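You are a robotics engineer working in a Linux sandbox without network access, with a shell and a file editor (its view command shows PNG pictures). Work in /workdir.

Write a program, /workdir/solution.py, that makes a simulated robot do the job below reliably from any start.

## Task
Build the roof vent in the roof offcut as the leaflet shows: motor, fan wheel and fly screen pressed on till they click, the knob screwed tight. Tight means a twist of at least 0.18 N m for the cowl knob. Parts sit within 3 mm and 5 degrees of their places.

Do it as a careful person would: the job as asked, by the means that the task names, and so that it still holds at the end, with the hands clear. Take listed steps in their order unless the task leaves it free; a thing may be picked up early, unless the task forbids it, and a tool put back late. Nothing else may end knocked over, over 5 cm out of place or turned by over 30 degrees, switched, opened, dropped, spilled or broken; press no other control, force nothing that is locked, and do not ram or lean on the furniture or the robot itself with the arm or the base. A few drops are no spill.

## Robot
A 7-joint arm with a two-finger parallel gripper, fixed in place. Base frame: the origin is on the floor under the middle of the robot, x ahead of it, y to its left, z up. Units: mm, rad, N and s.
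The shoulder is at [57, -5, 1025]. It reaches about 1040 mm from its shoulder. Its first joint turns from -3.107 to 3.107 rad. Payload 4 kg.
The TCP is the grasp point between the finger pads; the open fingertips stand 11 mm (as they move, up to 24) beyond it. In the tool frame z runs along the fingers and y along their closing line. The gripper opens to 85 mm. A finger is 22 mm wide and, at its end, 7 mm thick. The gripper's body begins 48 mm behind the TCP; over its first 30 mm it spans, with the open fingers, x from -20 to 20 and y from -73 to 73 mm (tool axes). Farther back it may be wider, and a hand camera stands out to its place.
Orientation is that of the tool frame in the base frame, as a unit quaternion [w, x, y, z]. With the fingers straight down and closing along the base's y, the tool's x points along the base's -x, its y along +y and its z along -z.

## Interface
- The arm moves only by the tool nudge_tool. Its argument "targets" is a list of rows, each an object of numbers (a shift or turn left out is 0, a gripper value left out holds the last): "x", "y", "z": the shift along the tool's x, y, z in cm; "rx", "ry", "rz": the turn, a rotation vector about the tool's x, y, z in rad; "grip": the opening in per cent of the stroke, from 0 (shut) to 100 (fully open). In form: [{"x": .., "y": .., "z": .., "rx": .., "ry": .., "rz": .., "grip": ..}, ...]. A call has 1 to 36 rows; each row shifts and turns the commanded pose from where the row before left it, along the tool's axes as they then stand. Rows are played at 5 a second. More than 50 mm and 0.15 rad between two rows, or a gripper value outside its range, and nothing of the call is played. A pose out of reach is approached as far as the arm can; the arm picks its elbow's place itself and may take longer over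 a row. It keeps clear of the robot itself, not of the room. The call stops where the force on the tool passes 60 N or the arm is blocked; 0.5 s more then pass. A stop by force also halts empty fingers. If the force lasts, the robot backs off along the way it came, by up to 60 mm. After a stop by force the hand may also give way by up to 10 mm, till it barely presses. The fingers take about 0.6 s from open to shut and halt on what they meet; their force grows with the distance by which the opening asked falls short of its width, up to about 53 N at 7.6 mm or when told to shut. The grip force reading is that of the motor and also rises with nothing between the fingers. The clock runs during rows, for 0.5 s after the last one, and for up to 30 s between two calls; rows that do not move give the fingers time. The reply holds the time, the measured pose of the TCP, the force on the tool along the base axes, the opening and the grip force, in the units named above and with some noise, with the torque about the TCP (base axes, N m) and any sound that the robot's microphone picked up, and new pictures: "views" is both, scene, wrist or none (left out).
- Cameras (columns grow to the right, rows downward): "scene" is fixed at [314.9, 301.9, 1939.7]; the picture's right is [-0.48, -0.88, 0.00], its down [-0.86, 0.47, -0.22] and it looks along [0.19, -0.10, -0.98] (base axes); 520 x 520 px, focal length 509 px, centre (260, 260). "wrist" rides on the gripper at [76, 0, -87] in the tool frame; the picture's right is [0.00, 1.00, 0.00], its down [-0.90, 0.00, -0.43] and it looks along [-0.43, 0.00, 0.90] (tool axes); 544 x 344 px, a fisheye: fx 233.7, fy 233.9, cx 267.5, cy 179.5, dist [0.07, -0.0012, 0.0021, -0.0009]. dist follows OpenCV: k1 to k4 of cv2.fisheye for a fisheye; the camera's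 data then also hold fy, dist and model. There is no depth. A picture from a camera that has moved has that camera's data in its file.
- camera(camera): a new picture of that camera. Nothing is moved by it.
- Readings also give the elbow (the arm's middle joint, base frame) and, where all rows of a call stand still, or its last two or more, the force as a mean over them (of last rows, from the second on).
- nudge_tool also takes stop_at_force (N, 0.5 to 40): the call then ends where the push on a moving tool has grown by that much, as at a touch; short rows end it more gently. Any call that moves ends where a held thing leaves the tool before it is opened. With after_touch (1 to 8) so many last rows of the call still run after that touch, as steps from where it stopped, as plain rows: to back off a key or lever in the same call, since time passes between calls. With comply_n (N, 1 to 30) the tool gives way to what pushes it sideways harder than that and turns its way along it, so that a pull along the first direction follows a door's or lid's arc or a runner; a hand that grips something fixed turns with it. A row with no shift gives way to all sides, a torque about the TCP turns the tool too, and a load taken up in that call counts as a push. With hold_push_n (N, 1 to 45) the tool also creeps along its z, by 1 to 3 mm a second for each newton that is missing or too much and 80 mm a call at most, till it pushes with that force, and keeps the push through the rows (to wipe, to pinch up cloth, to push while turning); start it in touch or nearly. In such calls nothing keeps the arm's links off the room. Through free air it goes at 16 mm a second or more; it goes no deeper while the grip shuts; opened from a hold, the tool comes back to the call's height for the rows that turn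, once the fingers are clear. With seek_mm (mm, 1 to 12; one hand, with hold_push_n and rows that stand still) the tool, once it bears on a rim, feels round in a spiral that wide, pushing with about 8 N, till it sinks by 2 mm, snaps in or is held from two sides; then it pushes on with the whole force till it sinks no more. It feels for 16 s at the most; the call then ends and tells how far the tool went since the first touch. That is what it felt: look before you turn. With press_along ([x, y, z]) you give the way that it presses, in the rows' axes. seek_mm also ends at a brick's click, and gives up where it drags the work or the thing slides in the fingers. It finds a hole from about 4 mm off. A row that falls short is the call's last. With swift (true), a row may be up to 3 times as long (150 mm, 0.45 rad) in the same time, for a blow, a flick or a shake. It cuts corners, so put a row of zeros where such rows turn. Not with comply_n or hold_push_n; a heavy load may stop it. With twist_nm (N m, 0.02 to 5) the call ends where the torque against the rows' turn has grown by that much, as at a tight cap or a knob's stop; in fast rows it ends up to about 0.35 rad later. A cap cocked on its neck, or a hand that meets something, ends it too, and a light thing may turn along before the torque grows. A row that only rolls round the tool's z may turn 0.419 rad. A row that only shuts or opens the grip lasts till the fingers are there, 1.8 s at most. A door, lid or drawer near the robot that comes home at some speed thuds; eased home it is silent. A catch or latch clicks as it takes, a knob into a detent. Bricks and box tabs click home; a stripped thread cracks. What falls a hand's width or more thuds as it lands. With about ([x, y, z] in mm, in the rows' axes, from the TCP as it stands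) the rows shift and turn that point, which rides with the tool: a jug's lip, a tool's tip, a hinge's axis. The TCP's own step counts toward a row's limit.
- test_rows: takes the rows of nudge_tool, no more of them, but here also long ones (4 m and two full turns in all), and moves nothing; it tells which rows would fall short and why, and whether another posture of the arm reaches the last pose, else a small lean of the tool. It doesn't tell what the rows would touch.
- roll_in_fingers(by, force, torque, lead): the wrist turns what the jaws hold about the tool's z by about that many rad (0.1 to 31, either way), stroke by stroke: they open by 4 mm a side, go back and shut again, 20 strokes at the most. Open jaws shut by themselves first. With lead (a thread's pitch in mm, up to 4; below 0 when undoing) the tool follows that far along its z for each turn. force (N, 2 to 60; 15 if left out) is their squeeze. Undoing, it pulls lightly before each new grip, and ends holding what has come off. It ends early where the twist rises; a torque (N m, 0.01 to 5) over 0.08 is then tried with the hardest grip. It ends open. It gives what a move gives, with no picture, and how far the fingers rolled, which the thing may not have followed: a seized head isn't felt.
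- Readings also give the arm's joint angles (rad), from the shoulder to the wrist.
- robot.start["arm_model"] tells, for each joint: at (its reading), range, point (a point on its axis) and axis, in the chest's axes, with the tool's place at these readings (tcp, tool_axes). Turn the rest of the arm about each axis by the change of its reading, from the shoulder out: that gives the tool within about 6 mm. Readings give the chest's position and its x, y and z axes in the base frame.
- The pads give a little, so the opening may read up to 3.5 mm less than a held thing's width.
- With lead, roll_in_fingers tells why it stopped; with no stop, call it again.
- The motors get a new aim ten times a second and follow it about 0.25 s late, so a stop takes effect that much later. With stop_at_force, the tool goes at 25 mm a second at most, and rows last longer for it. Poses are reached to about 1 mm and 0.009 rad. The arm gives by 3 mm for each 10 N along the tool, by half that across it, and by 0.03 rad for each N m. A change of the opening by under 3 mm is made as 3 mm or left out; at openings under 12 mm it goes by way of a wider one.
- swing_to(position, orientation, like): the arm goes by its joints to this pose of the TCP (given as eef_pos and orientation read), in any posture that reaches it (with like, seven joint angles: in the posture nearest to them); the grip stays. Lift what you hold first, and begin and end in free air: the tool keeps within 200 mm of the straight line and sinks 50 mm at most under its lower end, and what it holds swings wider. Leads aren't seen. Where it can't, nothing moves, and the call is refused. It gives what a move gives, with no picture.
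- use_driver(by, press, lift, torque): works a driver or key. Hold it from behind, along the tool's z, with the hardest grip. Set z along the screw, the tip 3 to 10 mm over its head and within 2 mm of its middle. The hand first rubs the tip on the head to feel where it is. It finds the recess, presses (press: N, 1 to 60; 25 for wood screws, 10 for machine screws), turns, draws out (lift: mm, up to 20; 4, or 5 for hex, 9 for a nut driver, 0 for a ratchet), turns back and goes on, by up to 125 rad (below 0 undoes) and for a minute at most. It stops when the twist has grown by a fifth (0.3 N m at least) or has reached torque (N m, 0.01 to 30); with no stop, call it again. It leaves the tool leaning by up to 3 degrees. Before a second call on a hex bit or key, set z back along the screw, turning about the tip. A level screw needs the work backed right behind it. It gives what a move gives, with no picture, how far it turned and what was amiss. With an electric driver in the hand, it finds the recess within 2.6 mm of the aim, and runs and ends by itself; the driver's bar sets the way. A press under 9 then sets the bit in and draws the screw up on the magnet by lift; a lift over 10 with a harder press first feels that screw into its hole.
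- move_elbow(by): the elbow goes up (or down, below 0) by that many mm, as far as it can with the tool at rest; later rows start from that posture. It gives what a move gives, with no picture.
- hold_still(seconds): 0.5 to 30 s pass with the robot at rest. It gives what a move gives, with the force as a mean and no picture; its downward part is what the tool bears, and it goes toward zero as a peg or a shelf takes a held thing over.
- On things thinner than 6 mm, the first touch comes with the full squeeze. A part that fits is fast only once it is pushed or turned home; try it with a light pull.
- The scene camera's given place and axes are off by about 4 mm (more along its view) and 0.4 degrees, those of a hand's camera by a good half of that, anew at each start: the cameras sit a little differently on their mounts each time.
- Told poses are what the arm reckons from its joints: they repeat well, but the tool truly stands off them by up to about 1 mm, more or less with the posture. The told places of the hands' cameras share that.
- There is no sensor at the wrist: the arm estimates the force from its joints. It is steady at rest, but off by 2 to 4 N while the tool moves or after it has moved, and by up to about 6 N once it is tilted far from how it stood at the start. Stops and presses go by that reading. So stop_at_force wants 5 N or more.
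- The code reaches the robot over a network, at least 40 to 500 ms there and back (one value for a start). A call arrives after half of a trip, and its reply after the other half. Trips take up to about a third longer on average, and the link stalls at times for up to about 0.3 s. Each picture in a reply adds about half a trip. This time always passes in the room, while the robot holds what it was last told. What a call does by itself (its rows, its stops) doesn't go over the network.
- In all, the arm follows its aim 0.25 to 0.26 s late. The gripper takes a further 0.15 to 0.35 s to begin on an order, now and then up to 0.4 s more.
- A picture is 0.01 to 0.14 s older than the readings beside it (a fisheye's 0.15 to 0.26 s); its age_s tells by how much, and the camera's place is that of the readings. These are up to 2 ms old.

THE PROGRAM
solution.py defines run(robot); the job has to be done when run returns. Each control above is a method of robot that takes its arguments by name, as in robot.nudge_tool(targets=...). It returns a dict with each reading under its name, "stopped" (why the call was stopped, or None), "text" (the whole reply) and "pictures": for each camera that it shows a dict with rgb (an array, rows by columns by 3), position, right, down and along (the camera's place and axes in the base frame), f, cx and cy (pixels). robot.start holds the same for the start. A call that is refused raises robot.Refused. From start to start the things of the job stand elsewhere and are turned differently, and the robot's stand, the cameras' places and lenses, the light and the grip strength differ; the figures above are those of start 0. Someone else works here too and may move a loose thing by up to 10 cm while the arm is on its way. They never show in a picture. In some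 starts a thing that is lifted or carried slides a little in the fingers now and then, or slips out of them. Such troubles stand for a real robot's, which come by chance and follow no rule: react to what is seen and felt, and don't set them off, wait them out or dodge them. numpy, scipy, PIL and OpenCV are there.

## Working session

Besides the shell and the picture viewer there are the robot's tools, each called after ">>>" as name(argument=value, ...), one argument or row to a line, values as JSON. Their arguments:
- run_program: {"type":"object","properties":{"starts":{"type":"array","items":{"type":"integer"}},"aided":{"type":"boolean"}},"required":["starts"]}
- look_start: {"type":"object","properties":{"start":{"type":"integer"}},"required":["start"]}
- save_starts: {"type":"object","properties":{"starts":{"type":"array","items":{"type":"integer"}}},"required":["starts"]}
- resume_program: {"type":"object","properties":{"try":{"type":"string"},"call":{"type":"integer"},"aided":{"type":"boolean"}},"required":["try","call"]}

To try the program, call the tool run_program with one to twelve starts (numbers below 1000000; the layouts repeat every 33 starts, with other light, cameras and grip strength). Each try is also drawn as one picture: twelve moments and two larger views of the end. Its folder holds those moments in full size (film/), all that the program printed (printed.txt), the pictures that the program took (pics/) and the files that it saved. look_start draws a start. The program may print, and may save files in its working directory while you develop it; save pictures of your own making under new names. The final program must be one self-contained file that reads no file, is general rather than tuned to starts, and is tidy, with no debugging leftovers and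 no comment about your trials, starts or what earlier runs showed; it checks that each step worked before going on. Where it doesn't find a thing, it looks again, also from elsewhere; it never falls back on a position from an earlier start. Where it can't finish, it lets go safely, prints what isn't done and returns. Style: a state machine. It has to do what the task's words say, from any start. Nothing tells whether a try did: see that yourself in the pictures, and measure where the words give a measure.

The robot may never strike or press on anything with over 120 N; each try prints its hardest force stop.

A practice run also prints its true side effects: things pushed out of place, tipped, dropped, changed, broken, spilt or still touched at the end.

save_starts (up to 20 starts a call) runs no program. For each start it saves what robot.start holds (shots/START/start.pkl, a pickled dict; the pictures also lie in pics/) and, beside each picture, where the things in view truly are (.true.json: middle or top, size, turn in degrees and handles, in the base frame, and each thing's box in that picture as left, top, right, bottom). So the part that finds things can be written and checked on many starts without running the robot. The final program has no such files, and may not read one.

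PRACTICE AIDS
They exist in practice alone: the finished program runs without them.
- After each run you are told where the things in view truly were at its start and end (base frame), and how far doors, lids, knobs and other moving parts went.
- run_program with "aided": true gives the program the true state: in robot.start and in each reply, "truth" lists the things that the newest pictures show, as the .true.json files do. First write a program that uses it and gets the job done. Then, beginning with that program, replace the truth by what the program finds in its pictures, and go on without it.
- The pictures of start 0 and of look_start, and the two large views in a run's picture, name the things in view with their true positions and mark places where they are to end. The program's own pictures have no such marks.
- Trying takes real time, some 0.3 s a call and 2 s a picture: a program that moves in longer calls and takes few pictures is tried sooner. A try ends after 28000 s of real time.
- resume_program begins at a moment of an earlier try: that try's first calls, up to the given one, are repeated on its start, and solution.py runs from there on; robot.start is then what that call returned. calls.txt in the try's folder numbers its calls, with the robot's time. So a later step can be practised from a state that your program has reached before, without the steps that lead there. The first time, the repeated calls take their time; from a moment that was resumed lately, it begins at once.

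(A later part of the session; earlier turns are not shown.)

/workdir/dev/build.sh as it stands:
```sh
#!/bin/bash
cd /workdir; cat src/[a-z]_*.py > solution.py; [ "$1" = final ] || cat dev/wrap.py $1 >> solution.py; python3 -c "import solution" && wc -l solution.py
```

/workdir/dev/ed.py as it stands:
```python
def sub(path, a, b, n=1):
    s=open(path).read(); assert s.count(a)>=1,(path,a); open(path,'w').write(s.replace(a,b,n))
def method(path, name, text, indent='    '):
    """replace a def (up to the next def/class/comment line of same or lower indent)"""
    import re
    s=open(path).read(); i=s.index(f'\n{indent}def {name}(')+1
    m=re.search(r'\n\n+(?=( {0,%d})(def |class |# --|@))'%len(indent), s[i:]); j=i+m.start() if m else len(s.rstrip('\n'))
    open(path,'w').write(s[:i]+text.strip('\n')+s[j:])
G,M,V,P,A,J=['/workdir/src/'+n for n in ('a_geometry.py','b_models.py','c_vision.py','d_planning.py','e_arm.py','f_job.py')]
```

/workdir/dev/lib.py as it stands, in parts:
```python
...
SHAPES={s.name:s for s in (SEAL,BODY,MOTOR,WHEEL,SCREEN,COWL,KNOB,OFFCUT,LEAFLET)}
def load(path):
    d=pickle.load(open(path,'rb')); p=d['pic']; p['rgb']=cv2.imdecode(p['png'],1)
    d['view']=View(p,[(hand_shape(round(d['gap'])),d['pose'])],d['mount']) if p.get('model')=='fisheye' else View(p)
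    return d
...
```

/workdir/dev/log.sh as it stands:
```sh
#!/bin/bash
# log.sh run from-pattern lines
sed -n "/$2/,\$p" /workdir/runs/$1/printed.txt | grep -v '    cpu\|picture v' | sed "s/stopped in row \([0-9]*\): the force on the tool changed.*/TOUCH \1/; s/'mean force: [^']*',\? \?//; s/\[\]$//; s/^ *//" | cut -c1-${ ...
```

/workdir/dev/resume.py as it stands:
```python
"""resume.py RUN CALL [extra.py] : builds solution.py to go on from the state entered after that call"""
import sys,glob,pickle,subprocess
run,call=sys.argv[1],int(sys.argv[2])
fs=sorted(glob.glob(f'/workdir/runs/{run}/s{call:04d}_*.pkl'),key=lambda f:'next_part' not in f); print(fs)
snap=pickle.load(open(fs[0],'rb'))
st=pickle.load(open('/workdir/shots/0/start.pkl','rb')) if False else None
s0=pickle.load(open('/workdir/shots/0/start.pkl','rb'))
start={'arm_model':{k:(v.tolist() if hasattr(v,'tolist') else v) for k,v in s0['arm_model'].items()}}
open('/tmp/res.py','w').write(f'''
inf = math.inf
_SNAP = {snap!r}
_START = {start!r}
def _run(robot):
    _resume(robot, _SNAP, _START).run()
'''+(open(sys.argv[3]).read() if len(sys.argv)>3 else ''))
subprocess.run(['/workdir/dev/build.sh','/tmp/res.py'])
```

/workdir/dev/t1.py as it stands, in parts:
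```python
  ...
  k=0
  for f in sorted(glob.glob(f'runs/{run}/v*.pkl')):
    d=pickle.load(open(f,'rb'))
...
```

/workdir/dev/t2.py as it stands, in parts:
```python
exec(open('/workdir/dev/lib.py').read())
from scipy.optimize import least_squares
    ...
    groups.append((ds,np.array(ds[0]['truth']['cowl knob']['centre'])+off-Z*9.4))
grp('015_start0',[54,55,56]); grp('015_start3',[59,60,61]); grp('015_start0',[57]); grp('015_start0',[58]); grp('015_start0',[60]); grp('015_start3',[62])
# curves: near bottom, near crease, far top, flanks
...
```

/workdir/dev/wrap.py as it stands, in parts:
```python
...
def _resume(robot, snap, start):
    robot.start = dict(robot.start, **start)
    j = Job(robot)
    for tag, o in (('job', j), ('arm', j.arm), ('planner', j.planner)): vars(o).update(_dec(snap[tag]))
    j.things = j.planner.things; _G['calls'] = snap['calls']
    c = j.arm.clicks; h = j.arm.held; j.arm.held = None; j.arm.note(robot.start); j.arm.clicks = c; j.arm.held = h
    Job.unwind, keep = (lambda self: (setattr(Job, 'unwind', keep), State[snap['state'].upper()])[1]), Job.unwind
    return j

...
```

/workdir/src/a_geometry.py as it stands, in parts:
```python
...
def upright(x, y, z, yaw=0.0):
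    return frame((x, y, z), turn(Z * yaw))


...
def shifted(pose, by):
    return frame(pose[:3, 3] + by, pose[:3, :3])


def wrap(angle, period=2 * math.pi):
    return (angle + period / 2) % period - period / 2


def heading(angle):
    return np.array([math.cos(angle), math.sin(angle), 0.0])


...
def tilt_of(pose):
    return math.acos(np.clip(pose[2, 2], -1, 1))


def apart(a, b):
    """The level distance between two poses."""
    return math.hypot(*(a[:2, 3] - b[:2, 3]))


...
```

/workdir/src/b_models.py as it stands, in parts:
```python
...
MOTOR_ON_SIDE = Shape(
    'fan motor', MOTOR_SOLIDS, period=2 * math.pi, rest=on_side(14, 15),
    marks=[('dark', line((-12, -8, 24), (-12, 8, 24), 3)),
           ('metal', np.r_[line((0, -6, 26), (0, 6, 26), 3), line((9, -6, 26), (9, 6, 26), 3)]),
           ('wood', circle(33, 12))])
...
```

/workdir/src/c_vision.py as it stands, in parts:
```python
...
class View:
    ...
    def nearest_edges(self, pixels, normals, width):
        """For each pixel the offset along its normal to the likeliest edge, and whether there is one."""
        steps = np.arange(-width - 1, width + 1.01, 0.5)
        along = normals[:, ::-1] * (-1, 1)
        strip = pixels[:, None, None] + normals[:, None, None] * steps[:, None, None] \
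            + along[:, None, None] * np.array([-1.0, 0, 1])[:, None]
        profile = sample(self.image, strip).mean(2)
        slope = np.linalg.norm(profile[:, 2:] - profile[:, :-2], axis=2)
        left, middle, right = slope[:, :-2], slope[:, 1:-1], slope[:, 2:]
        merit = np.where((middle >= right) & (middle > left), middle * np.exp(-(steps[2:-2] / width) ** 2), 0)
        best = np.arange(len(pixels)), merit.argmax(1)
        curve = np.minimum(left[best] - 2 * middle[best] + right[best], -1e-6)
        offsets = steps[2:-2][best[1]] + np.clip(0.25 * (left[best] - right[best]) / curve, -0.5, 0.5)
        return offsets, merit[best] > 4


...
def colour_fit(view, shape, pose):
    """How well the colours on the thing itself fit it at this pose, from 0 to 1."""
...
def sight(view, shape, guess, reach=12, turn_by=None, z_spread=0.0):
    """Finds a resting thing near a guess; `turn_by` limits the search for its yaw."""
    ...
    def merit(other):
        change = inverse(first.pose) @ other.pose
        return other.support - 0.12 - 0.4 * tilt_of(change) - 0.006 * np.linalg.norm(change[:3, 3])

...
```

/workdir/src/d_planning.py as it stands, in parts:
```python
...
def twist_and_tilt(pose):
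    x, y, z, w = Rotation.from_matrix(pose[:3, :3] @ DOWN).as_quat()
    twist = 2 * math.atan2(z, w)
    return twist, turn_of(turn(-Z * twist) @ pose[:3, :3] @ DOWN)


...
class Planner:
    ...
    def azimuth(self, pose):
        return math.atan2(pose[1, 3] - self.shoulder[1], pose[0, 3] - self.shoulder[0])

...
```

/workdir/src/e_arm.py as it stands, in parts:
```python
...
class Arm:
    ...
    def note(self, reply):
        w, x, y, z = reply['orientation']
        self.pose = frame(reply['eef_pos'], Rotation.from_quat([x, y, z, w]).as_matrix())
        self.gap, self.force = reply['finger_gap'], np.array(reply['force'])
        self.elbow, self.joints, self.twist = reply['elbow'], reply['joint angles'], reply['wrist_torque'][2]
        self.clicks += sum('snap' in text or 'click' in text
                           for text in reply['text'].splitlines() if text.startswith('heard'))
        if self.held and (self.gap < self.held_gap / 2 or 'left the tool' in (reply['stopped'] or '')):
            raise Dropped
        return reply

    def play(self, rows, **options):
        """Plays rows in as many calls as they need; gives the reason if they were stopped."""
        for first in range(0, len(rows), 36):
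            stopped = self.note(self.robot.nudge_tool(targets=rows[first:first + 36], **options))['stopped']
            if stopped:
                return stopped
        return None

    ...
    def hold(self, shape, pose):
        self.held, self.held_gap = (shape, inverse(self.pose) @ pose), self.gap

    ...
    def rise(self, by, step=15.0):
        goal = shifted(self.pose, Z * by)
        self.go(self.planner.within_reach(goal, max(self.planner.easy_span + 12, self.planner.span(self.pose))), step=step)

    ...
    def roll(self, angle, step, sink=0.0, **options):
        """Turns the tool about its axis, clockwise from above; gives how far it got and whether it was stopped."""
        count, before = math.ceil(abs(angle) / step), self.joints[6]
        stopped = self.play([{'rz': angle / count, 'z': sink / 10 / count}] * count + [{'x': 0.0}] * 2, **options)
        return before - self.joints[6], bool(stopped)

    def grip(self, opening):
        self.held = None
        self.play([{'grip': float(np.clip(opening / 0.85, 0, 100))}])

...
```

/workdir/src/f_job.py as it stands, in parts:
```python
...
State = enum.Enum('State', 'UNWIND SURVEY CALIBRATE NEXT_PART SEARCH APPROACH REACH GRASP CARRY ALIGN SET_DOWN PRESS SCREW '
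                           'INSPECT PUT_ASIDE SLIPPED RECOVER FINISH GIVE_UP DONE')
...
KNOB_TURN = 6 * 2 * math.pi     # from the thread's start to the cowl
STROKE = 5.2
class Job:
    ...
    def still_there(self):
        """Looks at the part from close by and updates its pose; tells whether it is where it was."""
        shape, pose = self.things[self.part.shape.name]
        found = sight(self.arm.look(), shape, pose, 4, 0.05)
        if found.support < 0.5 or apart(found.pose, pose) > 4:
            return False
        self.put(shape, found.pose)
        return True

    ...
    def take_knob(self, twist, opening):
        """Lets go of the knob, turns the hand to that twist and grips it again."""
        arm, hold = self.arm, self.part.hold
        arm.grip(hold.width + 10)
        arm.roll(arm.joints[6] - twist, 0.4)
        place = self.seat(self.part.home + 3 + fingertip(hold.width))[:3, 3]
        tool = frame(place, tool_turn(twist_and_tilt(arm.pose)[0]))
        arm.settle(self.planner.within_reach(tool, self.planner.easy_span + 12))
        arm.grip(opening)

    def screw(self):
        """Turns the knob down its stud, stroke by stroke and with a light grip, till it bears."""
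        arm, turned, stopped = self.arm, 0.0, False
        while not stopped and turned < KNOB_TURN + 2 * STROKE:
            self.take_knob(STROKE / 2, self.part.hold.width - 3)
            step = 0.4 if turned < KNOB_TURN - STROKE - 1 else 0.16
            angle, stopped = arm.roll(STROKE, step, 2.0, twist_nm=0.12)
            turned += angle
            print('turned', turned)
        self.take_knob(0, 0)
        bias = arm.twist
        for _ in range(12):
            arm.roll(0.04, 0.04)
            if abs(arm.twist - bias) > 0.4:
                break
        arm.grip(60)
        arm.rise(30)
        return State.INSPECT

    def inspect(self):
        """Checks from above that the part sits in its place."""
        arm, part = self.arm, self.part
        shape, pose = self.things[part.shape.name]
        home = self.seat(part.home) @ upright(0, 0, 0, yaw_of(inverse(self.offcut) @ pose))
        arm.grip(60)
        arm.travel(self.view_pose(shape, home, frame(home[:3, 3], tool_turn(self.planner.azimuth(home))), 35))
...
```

```bash
cd /workdir; dev/log.sh 017_start3 'approach cowl knob' 90 200
```

```text
== approach cowl knob t0 call 243
[244] t452 nudge 1 g54  p[716.2, 151.8, 1046.0] F[0.2, -0.4, 0.5] gap 53.9 q[0.3, 0.9, 0.3, 0.4, -0.2, 1.7, 0.1]  
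[245] t457 nudge 20  p[504.7, -199.0, 949.0] F[0.2, 0.2, 1.7] gap 53.9 q[-0.1, 0.5, 0.5, 1.5, -0.2, 1.1, 0.2]  
fit cowl knob sup 0.87/62 c[ 496.6 -208.6  859.3] yaw 0.0 tilt 0.0 | true [497.0, -209.0, 859.0] yaw 129.0 tilt 0 err [-0.4  0.4  0.3]
plan pick [ 495. -207.  877.] lean 0.15 span 463 q[-0.4  0.5  0.   1.8  0.   0.7 -0.1]
plan put [ 714.  151. 1020.] lean 0.15 span 694 q[ 0.2  0.8  0.   0.7 -0.   1.5  0. ]
== reach cowl knob t457 call 246
[247] t460 nudge 6  p[494.0, -206.9, 902.0] F[0.4, 0.3, 0.9] gap 53.9 q[-0.1, 0.5, 0.4, 1.8, -0.3, 0.8, 0.2]  
fit cowl knob sup 0.62/61 c[ 496.7 -208.6  859.3] yaw 0.0 tilt 0.0 | true [497.0, -209.0, 859.0] yaw 129.0 tilt 0 err [-0.3  0.4  0.3]
[249] t462 nudge 2  p[495.0, -207.3, 898.7] F[-0.2, 0.1, 1.6] gap 53.9 q[-0.1, 0.5, 0.4, 1.8, -0.3, 0.8, 0.2]  
[250] t464 nudge 4 {'stop_at_force': 9} p[495.0, -208.2, 879.1] F[0.9, 1.0, 1.6] gap 53.9 q[-0.1, 0.5, 0.4, 1.8, -0.3, 0.7, 0.2]  
fit cowl knob sup 0.43/61 c[ 496.5 -209.   859.3] yaw 0.0 tilt 0.0 | true [497.0, -209.0, 859.0] yaw 129.0 tilt 0 err [-0.5  0.   0.3]
cowl knob: it has been moved
== recover cowl knob t464 call 251
[252] t466 nudge 1 g54  p[494.9, -208.1, 879.2] F[1.0, 1.0, 1.7] gap 53.9 q[-0.1, 0.5, 0.4, 1.8, -0.3, 0.7, 0.2]  
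[253] t467 nudge 4  p[494.7, -207.8, 919.3] F[-1.1, 0.1, 0.9] gap 53.9 q[-0.1, 0.5, 0.5, 1.8, -0.3, 0.8, 0.2]  
== approach cowl knob t467 call 253
[254] t468 nudge 1 g54  p[494.6, -207.9, 918.9] F[-1.1, 0.0, 0.9] gap 53.9 q[-0.1, 0.5, 0.5, 1.8, -0.3, 0.8, 0.2]  
[255] t470 nudge 5  p[497.0, -208.7, 948.0] F[-0.7, 0.8, 0.1] gap 53.9 q[-0.2, 0.5, 0.4, 1.5, -0.2, 1.1, 0.2]  
fit cowl knob sup 0.89/62 c[ 496.6 -208.6  859.3] yaw 0.0 tilt 0.0 | true [497.0, -209.0, 859.0] yaw 129.0 tilt 0 err [-0.4  0.4  0.3]
plan pick [ 495. -207.  877.] lean 0.15 span 463 q[-0.4  0.5  0.   1.8  0.   0.7 -0.1]
plan put [ 714.  151. 1020.] lean 0.15 span 694 q[ 0.2  0.8  0.   0.7 -0.   1.5  0. ]
== reach cowl knob t470 call 256
[257] t474 nudge 6  p[494.2, -207.5, 902.3] F[0.1, 0.2, 0.4] gap 53.9 q[-0.1, 0.5, 0.5, 1.8, -0.3, 0.8, 0.2]  
fit cowl knob sup 0.66/61 c[ 496.5 -208.7  859.3] yaw 0.0 tilt 0.0 | true [497.0, -209.0, 859.0] yaw 129.0 tilt 0 err [-0.5  0.3  0.3]
[259] t476 nudge 2  p[494.3, -207.5, 899.3] F[0.0, 0.4, 0.6] gap 53.9 q[-0.1, 0.5, 0.5, 1.8, -0.3, 0.8, 0.2]  
[260] t478 nudge 5 {'stop_at_force': 9} p[494.7, -207.3, 879.2] F[-0.1, 0.5, 0.1] gap 53.9 q[-0.1, 0.5, 0.4, 1.8, -0.3, 0.7, 0.2]  
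fit cowl knob sup 0.48/62 c[ 496.4 -209.   859.3] yaw 0.0 tilt 0.0 | true [497.0, -209.0, 859.0] yaw 129.0 tilt 0 err [-0.6  0.   0.3]
cowl knob: it has been moved
== recover cowl knob t478 call 261
[262] t480 nudge 1 g54  p[495.1, -207.2, 879.4] F[-0.1, 0.5, 0.2] gap 53.9 q[-0.1, 0.5, 0.4, 1.8, -0.3, 0.7, 0.2]  
[263] t481 nudge 4  p[495.1, -207.2, 919.8] F[-1.0, -0.6, 1.2] gap 53.9 q[-0.1, 0.5, 0.5, 1.8, -0.3, 0.8, 0.2]  
== approach cowl knob t481 call 263
[264] t482 nudge 1 g54  p[494.9, -207.2, 919.5] F[-1.1, -0.6, 1.1] gap 53.9 q[-0.1, 0.5, 0.5, 1.8, -0.3, 0.8, 0.2]  
[265] t484 nudge 5  p[496.1, -209.1, 947.3] F[-0.3, 0.1, 0.9] gap 53.9 q[-0.1, 0.5, 0.5, 1.5, -0.2, 1.1, 0.2]  
fit cowl knob sup 0.89/62 c[ 496.3 -208.7  859.3] yaw 0.0 tilt 0.0 | true [497.0, -209.0, 859.0] yaw 129.0 tilt 0 err [-0.7  0.3  0.3]
plan pick [ 494. -208.  877.] lean 0.15 span 463 q[-0.4  0.5  0.   1.8  0.   0.7 -0.1]
plan put [ 714.  151. 1020.] lean 0.15 span 694 q[ 0.2  0.8  0.   0.7 -0.   1.5  0. ]
== reach cowl knob t484 call 266
[267] t488 nudge 6  p[494.0, -206.7, 902.4] F[0.3, -0.1, -0.8] gap 53.9 q[-0.1, 0.5, 0.5, 1.8, -0.3, 0.8, 0.2]  
fit cowl knob sup 0.66/61 c[ 496.6 -208.6  859.3] yaw 0.0 tilt 0.0 | true [497.0, -209.0, 859.0] yaw 129.0 tilt 0 err [-0.4  0.4  0.3]
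[269] t490 nudge 2  p[494.5, -208.3, 899.5] F[0.3, 0.0, -0.3] gap 53.9 q[-0.1, 0.5, 0.5, 1.8, -0.3, 0.8, 0.2]  
[270] t492 nudge 5 {'stop_at_force': 9} p[495.0, -206.6, 878.5] F[0.3, -1.5, -0.5] gap 53.9 q[-0.1, 0.5, 0.4, 1.8, -0.3, 0.7, 0.2]  
fit cowl knob sup 0.58/62 c[ 496.2 -209.   859.3] yaw 0.0 tilt 0.0 | true [497.0, -209.0, 859.0] yaw 129.0 tilt 0 err [-0.8  0.   0.3]
== grasp cowl knob t492 call 271
[272] t494 nudge 2  p[494.7, -207.9, 877.5] F[-0.2, -1.4, -1.0] gap 53.9 q[-0.1, 0.5, 0.4, 1.8, -0.3, 0.7, 0.2]  
[273] t496 nudge 1 g0  p[494.6, -208.1, 877.5] F[-0.2, -1.4, -0.5] gap 31.7 q[-0.1, 0.5, 0.4, 1.8, -0.3, 0.7, 0.2]  
[274] t498 nudge 4  p[494.2, -208.4, 897.9] F[-0.2, 0.6, -1.5] gap 31.7 q[-0.1, 0.5, 0.4, 1.8, -0.3, 0.8, 0.2]  
fit cowl knob sup 0.70/50 c[ 496.1 -209.2  879.7] yaw 0.0 tilt 0.0 | true [496.0, -210.0, 879.0] yaw 129.0 tilt 0 err [0.1 0.8 0.7]
fit cowl knob sup 0.71/49 c[ 496.  -209.2  879.5] yaw 0.1 tilt 0.9 | true [496.0, -210.0, 879.0] yaw 129.0 tilt 0 err [-0.   0.8  0.5]
fit cowl knob sup 0.67/48 c[ 499.8 -211.2  887.1] yaw 0.1 tilt 21.6 | true [496.0, -210.0, 879.0] yaw 129.0 tilt 0 err [ 3.8 -1.2  8.1]
== carry cowl knob t498 call 275
[276] t504 nudge 21  p[714.3, 151.6, 1034.1] F[-1.1, -0.8, 1.1] gap 31.7 q[0.3, 0.8, 0.2, 0.6, -0.2, 1.5, 0.1]  
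== align cowl knob t504 call 276
fit cowl knob sup 0.84/49 c[ 716.   152.6 1015.9] yaw 45.1 tilt 0.3 | true [717.0, 152.0, 1016.0] yaw 174.0 tilt 0 err [-1.   0.6 -0.1]
fit cowl knob sup 0.84/49 c[ 716.1  152.6 1015.9] yaw 45.1 tilt 0.5 | true [717.0, 152.0, 1016.0] yaw 174.0 tilt 0 err [-0.9  0.6 -0.1]
fit cowl knob sup 0.88/52 c[ 716.6  153.  1016.8] yaw 44.9 tilt 7.4 | true [717.0, 152.0, 1016.0] yaw 174.0 tilt 0 err [-0.4  1.   0.8]
fit roof offcut sup 1.00/36 c[715.  150.7 870.1] yaw -0.1 tilt 0.0 | true [715.0, 150.0, 870.0] yaw -90.0 tilt 0 err [-0.   0.7  0.1]
[278] t506 nudge 3  p[714.2, 149.9, 1031.7] F[-0.7, -0.5, 2.5] gap 31.7 q[0.3, 0.8, 0.2, 0.7, -0.2, 1.5, 0.1]  
fit cowl knob sup 0.82/50 c[ 716.5  151.  1013.6] yaw 45.1 tilt 0.2 | true [717.0, 151.0, 1013.0] yaw 174.0 tilt 0 err [-0.5  0.   0.6]
fit cowl knob sup 0.82/49 c[ 716.4  151.  1013.1] yaw 45.1 tilt 1.0 | true [717.0, 151.0, 1013.0] yaw 174.0 tilt 0 err [-0.6 -0.   0.1]
fit cowl knob sup 0.82/49 c[ 716.2  151.  1012.8] yaw 45.1 tilt 0.8 | true [717.0, 151.0, 1013.0] yaw 174.0 tilt 0 err [-0.8 -0.  -0.2]
fit roof offcut sup 1.00/36 c[715.  150.9 870.1] yaw -0.1 tilt 0.0 | true [715.0, 150.0, 870.0] yaw -90.0 tilt 0 err [0.  0.9 0.1]
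[280] t509 nudge 2  p[712.8, 150.2, 1028.9] F[0.1, -0.5, 1.3] gap 31.7 q[0.3, 0.8, 0.2, 0.7, -0.2, 1.5, 0.1]  
[281] t510 nudge 2  p[714.1, 150.2, 1028.1] F[-0.2, 0.1, 1.0] gap 31.7 q[0.3, 0.8, 0.2, 0.7, -0.2, 1.5, 0.1]  
[282] t512 nudge 2  p[712.9, 150.5, 1027.8] F[0.6, -0.6, 1.2] gap 31.7 q[0.3, 0.8, 0.2, 0.7, -0.2, 1.5, 0.1]  
== set_down cowl knob t512 call 282
[283] t514 nudge 8 {'stop_at_force': 6} p[712.9, 149.8, 1020.4] F[0.6, -2.0, 1.7] gap 31.7 q[0.3, 0.8, 0.2, 0.7, -0.2, 1.5, 0.1] TOUCH 8
[284] t516 nudge 1 g44  p[714.4, 150.3, 1020.5] F[1.5, -1.6, 0.7] gap 44.4 q[0.3, 0.8, 0.2, 0.7, -0.2, 1.5, 0.1]  
== screw cowl knob t516 call 284
[285] t517 nudge 1 g42  p[714.3, 150.3, 1020.8] F[1.6, -1.6, 0.7] T0.14 gap 41.1 q[0.3, 0.8, 0.2, 0.7, -0.2, 1.5, 0.1]  
[286] t521 nudge 9  p[713.6, 150.1, 1020.2] F[0.4, 0.0, -0.1] T-0.01 gap 41.1 q[-0.0, 0.9, -0.9, 0.7, 0.7, 1.6, 2.2]  
[287] t522 nudge 2  p[716.2, 151.9, 1012.2] F[-0.4, 0.0, 1.5] T0.00 gap 41.1 q[0.1, 1.1, -0.8, 0.3, 0.7, 1.8, 2.4]  
[288] t524 nudge 2  p[716.0, 150.8, 1013.8] F[0.4, 0.8, 1.2] T-0.07 gap 41.1 q[0.1, 1.1, -0.8, 0.3, 0.7, 1.8, 2.4]  
[289] t525 nudge 1 g29  p[716.0, 150.7, 1013.9] F[-1.5, -1.2, 1.2] T0.03 gap 31.7 q[0.1, 1.1, -0.8, 0.3, 0.7, 1.8, 2.4]  
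[290] t528 nudge 15 {'twist_nm': 0.12} p[715.5, 150.4, 1013.6] F[-0.6, -1.4, 0.4] T-0.11 gap 31.7 q[0.2, 1.0, -0.1, 0.3, 0.1, 1.8, 1.3] stopped in row 4: the torque grew by the amount asked; the comma
turned 1.1189999999999998
[291] t529 nudge 1 g42  p[715.1, 150.3, 1013.6] F[-1.5, -0.6, 0.1] T-0.08 gap 42.5 q[0.2, 1.0, -0.1, 0.3, 0.1, 1.8, 1.3]  
[292] t532 nudge 6  p[715.3, 150.5, 1013.8] F[-0.7, -0.5, -0.1] T-0.02 gap 42.5 q[0.3, 1.0, 0.2, 0.3, -0.2, 1.8, 0.1]  
[293] t533 nudge 2  p[716.0, 151.4, 1012.6] F[-0.2, -0.2, 0.3] T-0.01 gap 42.5 q[0.3, 1.0, 0.2, 0.3, -0.2, 1.8, 0.1]  
[294] t535 nudge 1 g0  p[715.8, 150.8, 1013.7] F[1.0, -2.6, 1.7] T0.04 gap 31.7 q[0.3, 1.0, 0.2, 0.4, -0.2, 1.8, 0.1]  
[295] t537 nudge 3  p[715.8, 150.8, 1013.7] F[1.3, -1.0, 2.6] T0.05 gap 31.7 q[0.3, 1.0, 0.2, 0.4, -0.2, 1.8, 0.0]  
[296] t538 nudge 3  p[715.8, 150.7, 1013.7] F[1.2, -1.7, 2.7] T0.03 gap 31.7 q[0.3, 1.0, 0.2, 0.3, -0.2, 1.8, -0.0]  
[297] t540 nudge 3  p[715.8, 150.7, 1013.7] F[-0.3, -2.3, 2.8] T0.03 gap 31.7 q[0.3, 1.0, 0.2, 0.3, -0.2, 1.8, -0.1]  
[298] t542 nudge 3  p[715.9, 150.7, 1013.7] F[-1.3, -2.7, 3.2] T0.00 gap 31.7 q[0.3, 1.0, 0.2, 0.3, -0.2, 1.8, -0.1]  
[299] t543 nudge 3  p[715.7, 150.7, 1013.7] F[1.0, -1.8, 2.6] T0.02 gap 31.7 q[0.3, 1.0, 0.2, 0.4, -0.2, 1.8, -0.1]  
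[300] t545 nudge 3  p[715.7, 150.6, 1013.7] F[-0.2, -1.7, 2.8] T-0.12 gap 31.7 q[0.3, 1.0, 0.2, 0.3, -0.2, 1.8, -0.2]  
[301] t546 nudge 3  p[715.6, 150.6, 1013.7] F[0.4, -1.2, 3.9] T0.02 gap 31.7 q[0.3, 1.0, 0.2, 0.3, -0.2, 1.8, -0.2]  
[302] t548 nudge 3  p[715.6, 150.6, 1013.7] F[0.5, -1.0, 4.2] T-0.09 gap 31.7 q[0.3, 1.0, 0.2, 0.3, -0.2, 1.8, -0.3]  
[303] t549 nudge 3  p[715.7, 150.5, 1013.6] F[-1.4, -1.0, 4.0] T-0.04 gap 31.7 q[0.3, 1.0, 0.2, 0.3, -0.2, 1.8, -0.3]  
```

```bash
cd /workdir; cat > dev/t3.py <<'EOF'
exec(open('/workdir/dev/lib.py').read())
import inspect,collections
src=open('/workdir/src/c_vision.py').read()
rng=np.random.default_rng(0)
data=[]
for run in ('015_start0','015_start2','015_start3','017_start3'):
    c=collections.Counter()
    for f in sorted(glob.glob(f'runs/{run}/v*.pkl')):
        d=pickle.load(open(f,'rb'))
        if d['state']!='reach' or c[d['part']]>=4: continue
        c[d['part']]+=1
        data.append(f)
for variant in ('merit[best] > 4','merit[best] > np.clip(profile.mean((1, 2)) / 20, 2, 4)'):
  exec(src.replace('merit[best] > 4',variant),globals())
  R=collections.defaultdict(lambda:([],[],[],[]))
  for f in data:
    d=load(f); sh=SHAPES[d['part']]; p=d['things'][d['part']]
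    if tilt_of(p)>1: sh=MOTOR_ON_SIDE
    v=d['view']; s=sight(v,sh,p,4,0.05); r=R[sh.name]; r[0].append(s.support); r[2].append(colour_fit(v,sh,s.pose))
    for k in range(3):
        q=shifted(p,heading(rng.uniform(0,6.3))*rng.uniform(12,50)); s=sight(v,sh,q,4,0.05)
        if apart(s.pose,q)<=4: r[1].append(s.support); r[3].append(colour_fit(v,sh,s.pose))
  print(variant)
  for k,r in R.items(): print(k,'true',np.sort(r[0])[:5],'false',np.sort(r[1])[::-1][:5],'col',np.sort(r[2])[:3],np.sort(r[3])[::-1][:3])
EOF
python3 dev/t3.py
```

```text
merit[best] > 4
square seal true [0.95 0.96 1.   1.   1.  ] false [0.71 0.56 0.52 0.18] col [0.89 0.98 0.99] [0.72 0.63 0.53]
vent body true [0.91 0.92 0.93 0.94 0.94] false [0.31 0.27 0.2 ] col [0.5  0.54 0.62] [0.27 0.13 0.03]
fan motor true [0.6  0.69 0.69 0.71 0.71] false [0.14 0.07 0.  ] col [0.   0.   0.32] [0. 0. 0.]
fan wheel true [0.81 0.94 0.97 0.99] false [0.31 0.27 0.21 0.16] col [0.87 0.87 1.  ] [0.47 0.45 0.4 ]
fly screen true [0.84 0.94 0.95 0.96] false [0.21 0.07 0.05 0.04] col [0.75 0.85 0.95] [0.8  0.55 0.55]
vent cowl true [1. 1. 1. 1.] false [0.16 0.08 0.06 0.05] col [0.46 0.62 0.74] [0.56 0.22 0.16]
cowl knob true [0.37 0.42 0.43 0.48 0.61] false [0.16 0.11 0.1  0.  ] col [0.6 1.  1. ] [0.46 0.05 0.02]
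merit[best] > np.clip(profile.mean((1, 2)) / 20, 2, 4)
square seal true [0.98 0.99 1.   1.   1.  ] false [0.53] col [0.89 0.98 0.99] [0.37]
vent body true [0.91 0.92 0.93 0.94 0.94] false [0.3  0.26 0.25] col [0.5  0.54 0.62] [0.19 0.04 0.02]
fan motor true [0.65 0.7  0.72 0.73 0.74] false [0.45 0.41 0.31 0.25 0.2 ] col [0.   0.   0.31] [0.02 0.   0.  ]
fan wheel true [0.82 0.94 0.97 0.99] false [0.39 0.34 0.29] col [0.87 0.87 1.  ] [0.46 0.4  0.13]
fly screen true [0.82 0.94 0.95 0.96] false [0.25 0.18 0.04] col [0.75 0.85 0.95] [0.79 0.61 0.47]
vent cowl true [1. 1. 1. 1.] false [0.1] col [0.46 0.62 0.74] [0.2]
cowl knob true [0.43 0.53 0.67 0.7  0.7 ] false [0.19 0.06 0.03 0.  ] col [0.61 1.   1.  ] [0.91 0.37 0.  ]
```

```bash
cd /workdir; grep -h "twist_nm" runs/017_start3/printed.txt | cut -c1-260; python3 - <<'EOF'
import re,numpy as np
T=[float(x) for x in re.findall(r' T(-?[\d.]+) gap',open('/workdir/runs/017_start3/printed.txt').read())]
print(len(T),np.mean(T),np.std(T))
EOF
grep -n "twist\|torque" runs/01[0-4]*/printed.txt | cut -c1-420 | head -12
```

```text
      [290] t528 nudge 15 {'twist_nm': 0.12} p[715.5, 150.4, 1013.6] F[-0.6, -1.4, 0.4] T-0.11 gap 31.7 q[0.2, 1.0, -0.1, 0.3, 0.1, 1.8, 1.3] stopped in row 4: the torque grew by the amount asked; the commanded pose is now the measured one ['stopped in row 4: 
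      [460] t897 nudge 15 {'twist_nm': 0.12} p[715.4, 150.2, 1013.0] F[1.2, -0.4, 2.2] T-0.04 gap 31.2 q[0.1, 1.1, -0.7, 0.3, 0.7, 1.8, 1.9] stopped in row 2: the torque grew by the amount asked; the commanded pose is now the measured one ['stopped in row 2: t
47 -0.01404255319148936 0.06502567658054631
runs/010_start0/printed.txt:40:wrist_torque: [0.0, -0.1, 0.12]
```

```bash
cd /workdir; cat > /tmp/e.py <<'EOF'
exec(open('/workdir/dev/ed.py').read())
sub(V,"return offsets, merit[best] > 4","return offsets, merit[best] > np.clip(profile.mean((1, 2)) / 20, 2, 4)")
method(A,'roll','''
    def twist(self):
        """How far the hand is turned to the left from facing away from the robot."""
        return wrap(twist_and_tilt(self.pose)[0] - self.planner.azimuth(self.pose))

    def roll_to(self, twist, step, sink=0.0, **options):
        """Turns the tool about its own axis, sinking by `sink` on the way; tells whether it was stopped."""
        angle = self.twist() - twist
        count = max(1, math.ceil(abs(angle) / step))
        return bool(self.play([{'rz': angle / count, 'z': sink / 10 / count}] * count + [{'x': 0.0}], **options))

    def torque(self, readings=6):
        """The mean torque on the tool about the upright."""
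        return np.mean([self.note(self.robot.hold_still(seconds=0.5))['wrist_torque'][2] for _ in range(readings)])
''')
sub(A,"""        self.elbow, self.joints, self.twist = reply['elbow'], reply['joint angles'], reply['wrist_torque'][2]
""","""        self.elbow = reply['elbow']
""")
sub(J,"arm.roll(arm.joints[6] - twist, 0.4)","arm.roll_to(twist, 0.4)")
sub(J,"found.support < 0.5 or apart(found.pose, pose) > 4","found.support < (0.33 if shape.radius < 50 else 0.6) or apart(found.pose, pose) > 4")
method(J,'screw','''
    def screw(self):
        """Turns the knob down its stud, stroke by stroke and with a light grip, till it bears."""
        arm, turned, stopped = self.arm, 0.0, False
        while not stopped and turned < KNOB_TURN + 2 * STROKE:
            self.take_knob(STROKE / 2, self.part.hold.width - 3)
            step = 0.4 if turned < KNOB_TURN - STROKE - 1 else 0.16
            before = arm.twist()
            stopped = arm.roll_to(-STROKE / 2, step, 2.0, twist_nm=0.3)
            turned += before - arm.twist()
            print('turned', turned)
        print('torque', arm.torque())
        self.take_knob(0, 0)
        print('torque', arm.torque())
        for _ in range(12):
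            arm.roll_to(arm.twist() - 0.04, 0.05)
            t = arm.torque()
            print('torque', t, arm.twist())
            if abs(t) > 0.7:
                break
        arm.grip(60)
        arm.rise(30)
        self.tries = 13
        return State.INSPECT
''')
EOF
python3 /tmp/e.py;  python3 dev/resume.py 017_start3 284
```

```text
1514 solution.py
['/workdir/runs/017_start3/s0284_screw.pkl']
```

>>> resume_program(
  try="017_start3",
  call=284,
  aided=true,
)

```text
start 3: the program ran to its end; ended at 517 s after 1 calls; force stops 0; side effects: none; picture: runs/018_start3/film.png
truly, at the start (base frame, mm): square seal middle [548.0, 403.0, 854.0], turned -162.0 degrees; vent body middle [853.0, 505.0, 876.0], turned 125.0 degrees; vent cowl middle [739.0, -147.0, 870.0], turned -82.0 degrees; fan motor middle [690.0, 339.0, 864.0], turned -34.0 degrees; fan wheel middle [498.0, 167.0, 861.0], turned 112.0 degrees; fly screen middle [551.0, -111.0, 886.0], turned -87.0 degrees; cowl knob middle [497.0, -209.0, 859.0], turned 129.0 degrees
truly, at the end (base frame, mm): vent body middle [716.0, 151.0, 908.0], turned 90.0 degrees; vent cowl middle [716.0, 151.0, 967.0], turned -60.0 degrees; cowl knob middle [716.0, 151.0, 1003.0], turned 174.0 degrees; roof offcut middle [715.0, 150.0, 870.0], turned -90.0 degrees; vent leaflet middle [949.0, 150.0, 983.0], turned -90.0 degrees
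== screw cowl knob t0 call 284
      [285] t517 nudge 1 g42  p[714.2, 150.3, 1020.6] F[0.4, -1.4, 0.8] T0.03 gap 41.1 q[0.3, 0.8, 0.2, 0.7, -0.2, 1.5, 0.1]  ['mean force: [0.46, -1.51, 0.78]']
Traceback (most recent call last):
  File "solution.py", line 1506, in run
    try: _run(_Robot(robot))
         ~~~~^^^^^^^^^^^^^^^
  File "solution.py", line 1514, in _run
    _resume(robot, _SNAP, _START).run()
    ~~~~~~~~~~~~~~~~~~~~~~~~~~~~~~~~~^^
  File "solution.py", line 921, in run
    state = getattr(self, state.name.lower())()
  File "solution.py", line 1492, in g
    r = f(self)
  File "solution.py", line 1305, in screw
    self.take_knob(STROKE / 2, self.part.hold.width - 3)
    ~~~~~~~~~~~~~~^^^^^^^^^^^^^^^^^^^^^^^^^^^^^^^^^^^^^^
  File "solution.py", line 1295, in take_knob
    arm.roll_to(twist, 0.4)
    ~~~~~~~~~~~^^^^^^^^^^^^
  File "solution.py", line 853, in roll_to
    angle = self.twist() - twist
            ~~~~~~~~~~^^
TypeError: 'float' object is not callable

END t 517.0 calls 285 pictures 0
```

```bash
cd /workdir; dev/log.sh 018_start3 '== screw' 200 200 | grep -v hold_
```

```text
== screw cowl knob t0 call 284
[285] t517 nudge 1 g42  p[714.2, 150.3, 1020.6] F[0.4, -1.4, 0.8] T0.03 gap 41.1 q[0.3, 0.8, 0.2, 0.7, -0.2, 1.5, 0.1]  
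Traceback (most recent call last):
File "solution.py", line 1506, in run
try: _run(_Robot(robot))
~~~~^^^^^^^^^^^^^^^
File "solution.py", line 1514, in _run
_resume(robot, _SNAP, _START).run()
~~~~~~~~~~~~~~~~~~~~~~~~~~~~~~~~~^^
File "solution.py", line 921, in run
state = getattr(self, state.name.lower())()
File "solution.py", line 1492, in g
r = f(self)
File "solution.py", line 1305, in screw
self.take_knob(STROKE / 2, self.part.hold.width - 3)
~~~~~~~~~~~~~~^^^^^^^^^^^^^^^^^^^^^^^^^^^^^^^^^^^^^^
File "solution.py", line 1295, in take_knob
arm.roll_to(twist, 0.4)
~~~~~~~~~~~^^^^^^^^^^^^
File "solution.py", line 853, in roll_to
angle = self.twist() - twist
~~~~~~~~~~^^
TypeError: 'float' object is not callable

END t 517.0 calls 285 pictures 0
```

```bash
cd /workdir; sed -i 's/vars(o).update(_dec(snap\[tag\]))/vars(o).update({k: v for k, v in _dec(snap[tag]).items() if k in vars(o)})/' dev/wrap.py; python3 dev/resume.py 017_start3 284
```

```text
1514 solution.py
['/workdir/runs/017_start3/s0284_screw.pkl']
```

>>> resume_program(
  try="017_start3",
  call=284,
  aided=true,
)

```text
start 3: the program ran to its end; ended at 826 s after 152 calls; force stops 0; side effects: none; picture: runs/019_start3/film.png
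truly, at the start (base frame, mm): square seal middle [548.0, 403.0, 854.0], turned -162.0 degrees; vent body middle [853.0, 505.0, 876.0], turned 125.0 degrees; vent cowl middle [739.0, -147.0, 870.0], turned -82.0 degrees; fan motor middle [690.0, 339.0, 864.0], turned -34.0 degrees; fan wheel middle [498.0, 167.0, 861.0], turned 112.0 degrees; fly screen middle [551.0, -111.0, 886.0], turned -87.0 degrees; cowl knob middle [497.0, -209.0, 859.0], turned 129.0 degrees
truly, at the end (base frame, mm): vent body middle [715.0, 150.0, 908.0], turned 89.0 degrees; vent cowl middle [716.0, 151.0, 967.0], turned -61.0 degrees; cowl knob middle [715.0, 150.0, 997.0], turned 141.0 degrees; roof offcut middle [715.0, 150.0, 870.0], turned -90.0 degrees; vent leaflet middle [949.0, 150.0, 983.0], turned -90.0 degrees
, -0.4]  ['mean force: [0.23, -3.39, 1.62]']
      [425] t806 hold_  {'seconds': 0.5} p[716.1, 150.1, 1013.6] F[0.4, -3.3, 1.6] T0.05 gap 31.9 q[0.3, 1.0, 0.3, 0.4, -0.3, 1.8, -0.4]  ['mean force: [0.31, -3.23, 1.67]']
      [426] t808 hold_  {'seconds': 0.5} p[716.1, 150.1, 1013.6] F[0.4, -3.1, 1.7] T0.01 gap 31.9 q[0.3, 1.0, 0.3, 0.4, -0.3, 1.8, -0.4]  ['mean force: [0.4, -3.14, 1.67]']
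      [427] t809 hold_  {'seconds': 0.5} p[716.2, 150.1, 1013.6] F[0.5, -3.1, 1.7] T0.01 gap 31.9 q[0.3, 1.0, 0.3, 0.4, -0.3, 1.8, -0.4]  ['mean force: [0.53, -3.07, 1.65]']
      [428] t811 hold_  {'seconds': 0.5} p[716.2, 150.1, 1013.6] F[0.7, -2.9, 1.5] T-0.01 gap 31.9 q[0.3, 1.0, 0.3, 0.4, -0.3, 1.8, -0.4]  ['mean force: [0.65, -3.03, 1.66]']
      [429] t812 hold_  {'seconds': 0.5} p[716.2, 150.1, 1013.6] F[0.7, -2.9, 1.6] T-0.01 gap 31.9 q[0.3, 1.0, 0.3, 0.4, -0.3, 1.8, -0.4]  ['mean force: [0.75, -2.98, 1.65]']
torque 0.03 -0.4776965730917202
      [430] t814 nudge 1 g60  p[716.3, 150.1, 1013.5] F[0.3, 1.2, 1.1] T-0.14 gap 60.5 q[0.3, 1.0, 0.3, 0.4, -0.3, 1.8, -0.4]  ['mean force: [0.38, 0.73, 1.08]']
      [431] t816 nudge 3  p[715.2, 152.0, 1044.0] F[0.4, 0.2, -1.1] T-0.12 gap 60.5 q[0.3, 0.9, 0.3, 0.4, -0.3, 1.7, -0.4]  
    cpu 0.5
== inspect cowl knob t816 call 431
      [432] t817 nudge 1 g60  p[715.3, 151.7, 1043.5] F[0.2, 0.5, -0.8] gap 60.5 q[0.3, 0.9, 0.3, 0.4, -0.3, 1.7, -0.4]  ['mean force: [0.18, 0.49, -0.83]']
      [433] t820 nudge 8  p[716.3, 151.4, 1064.4] F[-0.5, 0.6, 1.9] gap 60.5 q[0.3, 0.9, 0.2, 0.4, -0.2, 1.7, 0.1]  ['mean force: [-0.34, 0.58, 1.71]']
      [434] picture v001 wrist
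    fit cowl knob sup 0.90/61 c[714.4 150.9 996.3] yaw 45.1 tilt 0.0 | true [715.0, 150.0, 997.0] yaw 141.0 tilt 0 err [-0.6  0.9 -0.7]
    fit cowl knob sup 0.90/62 c[714.6 151.  997. ] yaw 45.1 tilt 0.7 | true [715.0, 150.0, 997.0] yaw 141.0 tilt 0 err [-0.4  1.  -0. ]
    fit roof offcut sup 0.97/39 c[715.  151.2 870.1] yaw -0.2 tilt 0.0 | true [715.0, 150.0, 870.0] yaw -90.0 tilt 0 err [-0.   1.2  0.1]
    cpu 0.3
== next_part cowl knob t820 call 434
    cpu 0.0
== finish cowl knob t820 call 434
      [435] t822 nudge 1 g85  p[716.3, 151.3, 1064.4] F[-0.6, 0.7, 1.8] gap 85.1 q[0.3, 0.9, 0.2, 0.4, -0.2, 1.7, 0.1]  ['mean force: [-0.57, 0.68, 1.84]']
      [436] t825 nudge 10  p[595.8, 124.6, 1159.9] F[-1.3, 1.0, 0.3] gap 85.1 q[0.4, 0.2, 0.2, 1.4, -0.1, 1.1, 0.1]  ['mean force: [-1.18, 0.64, 0.03]']
    cpu 0.0
The vent is built.
END t 825.4 calls 436 pictures 1
```

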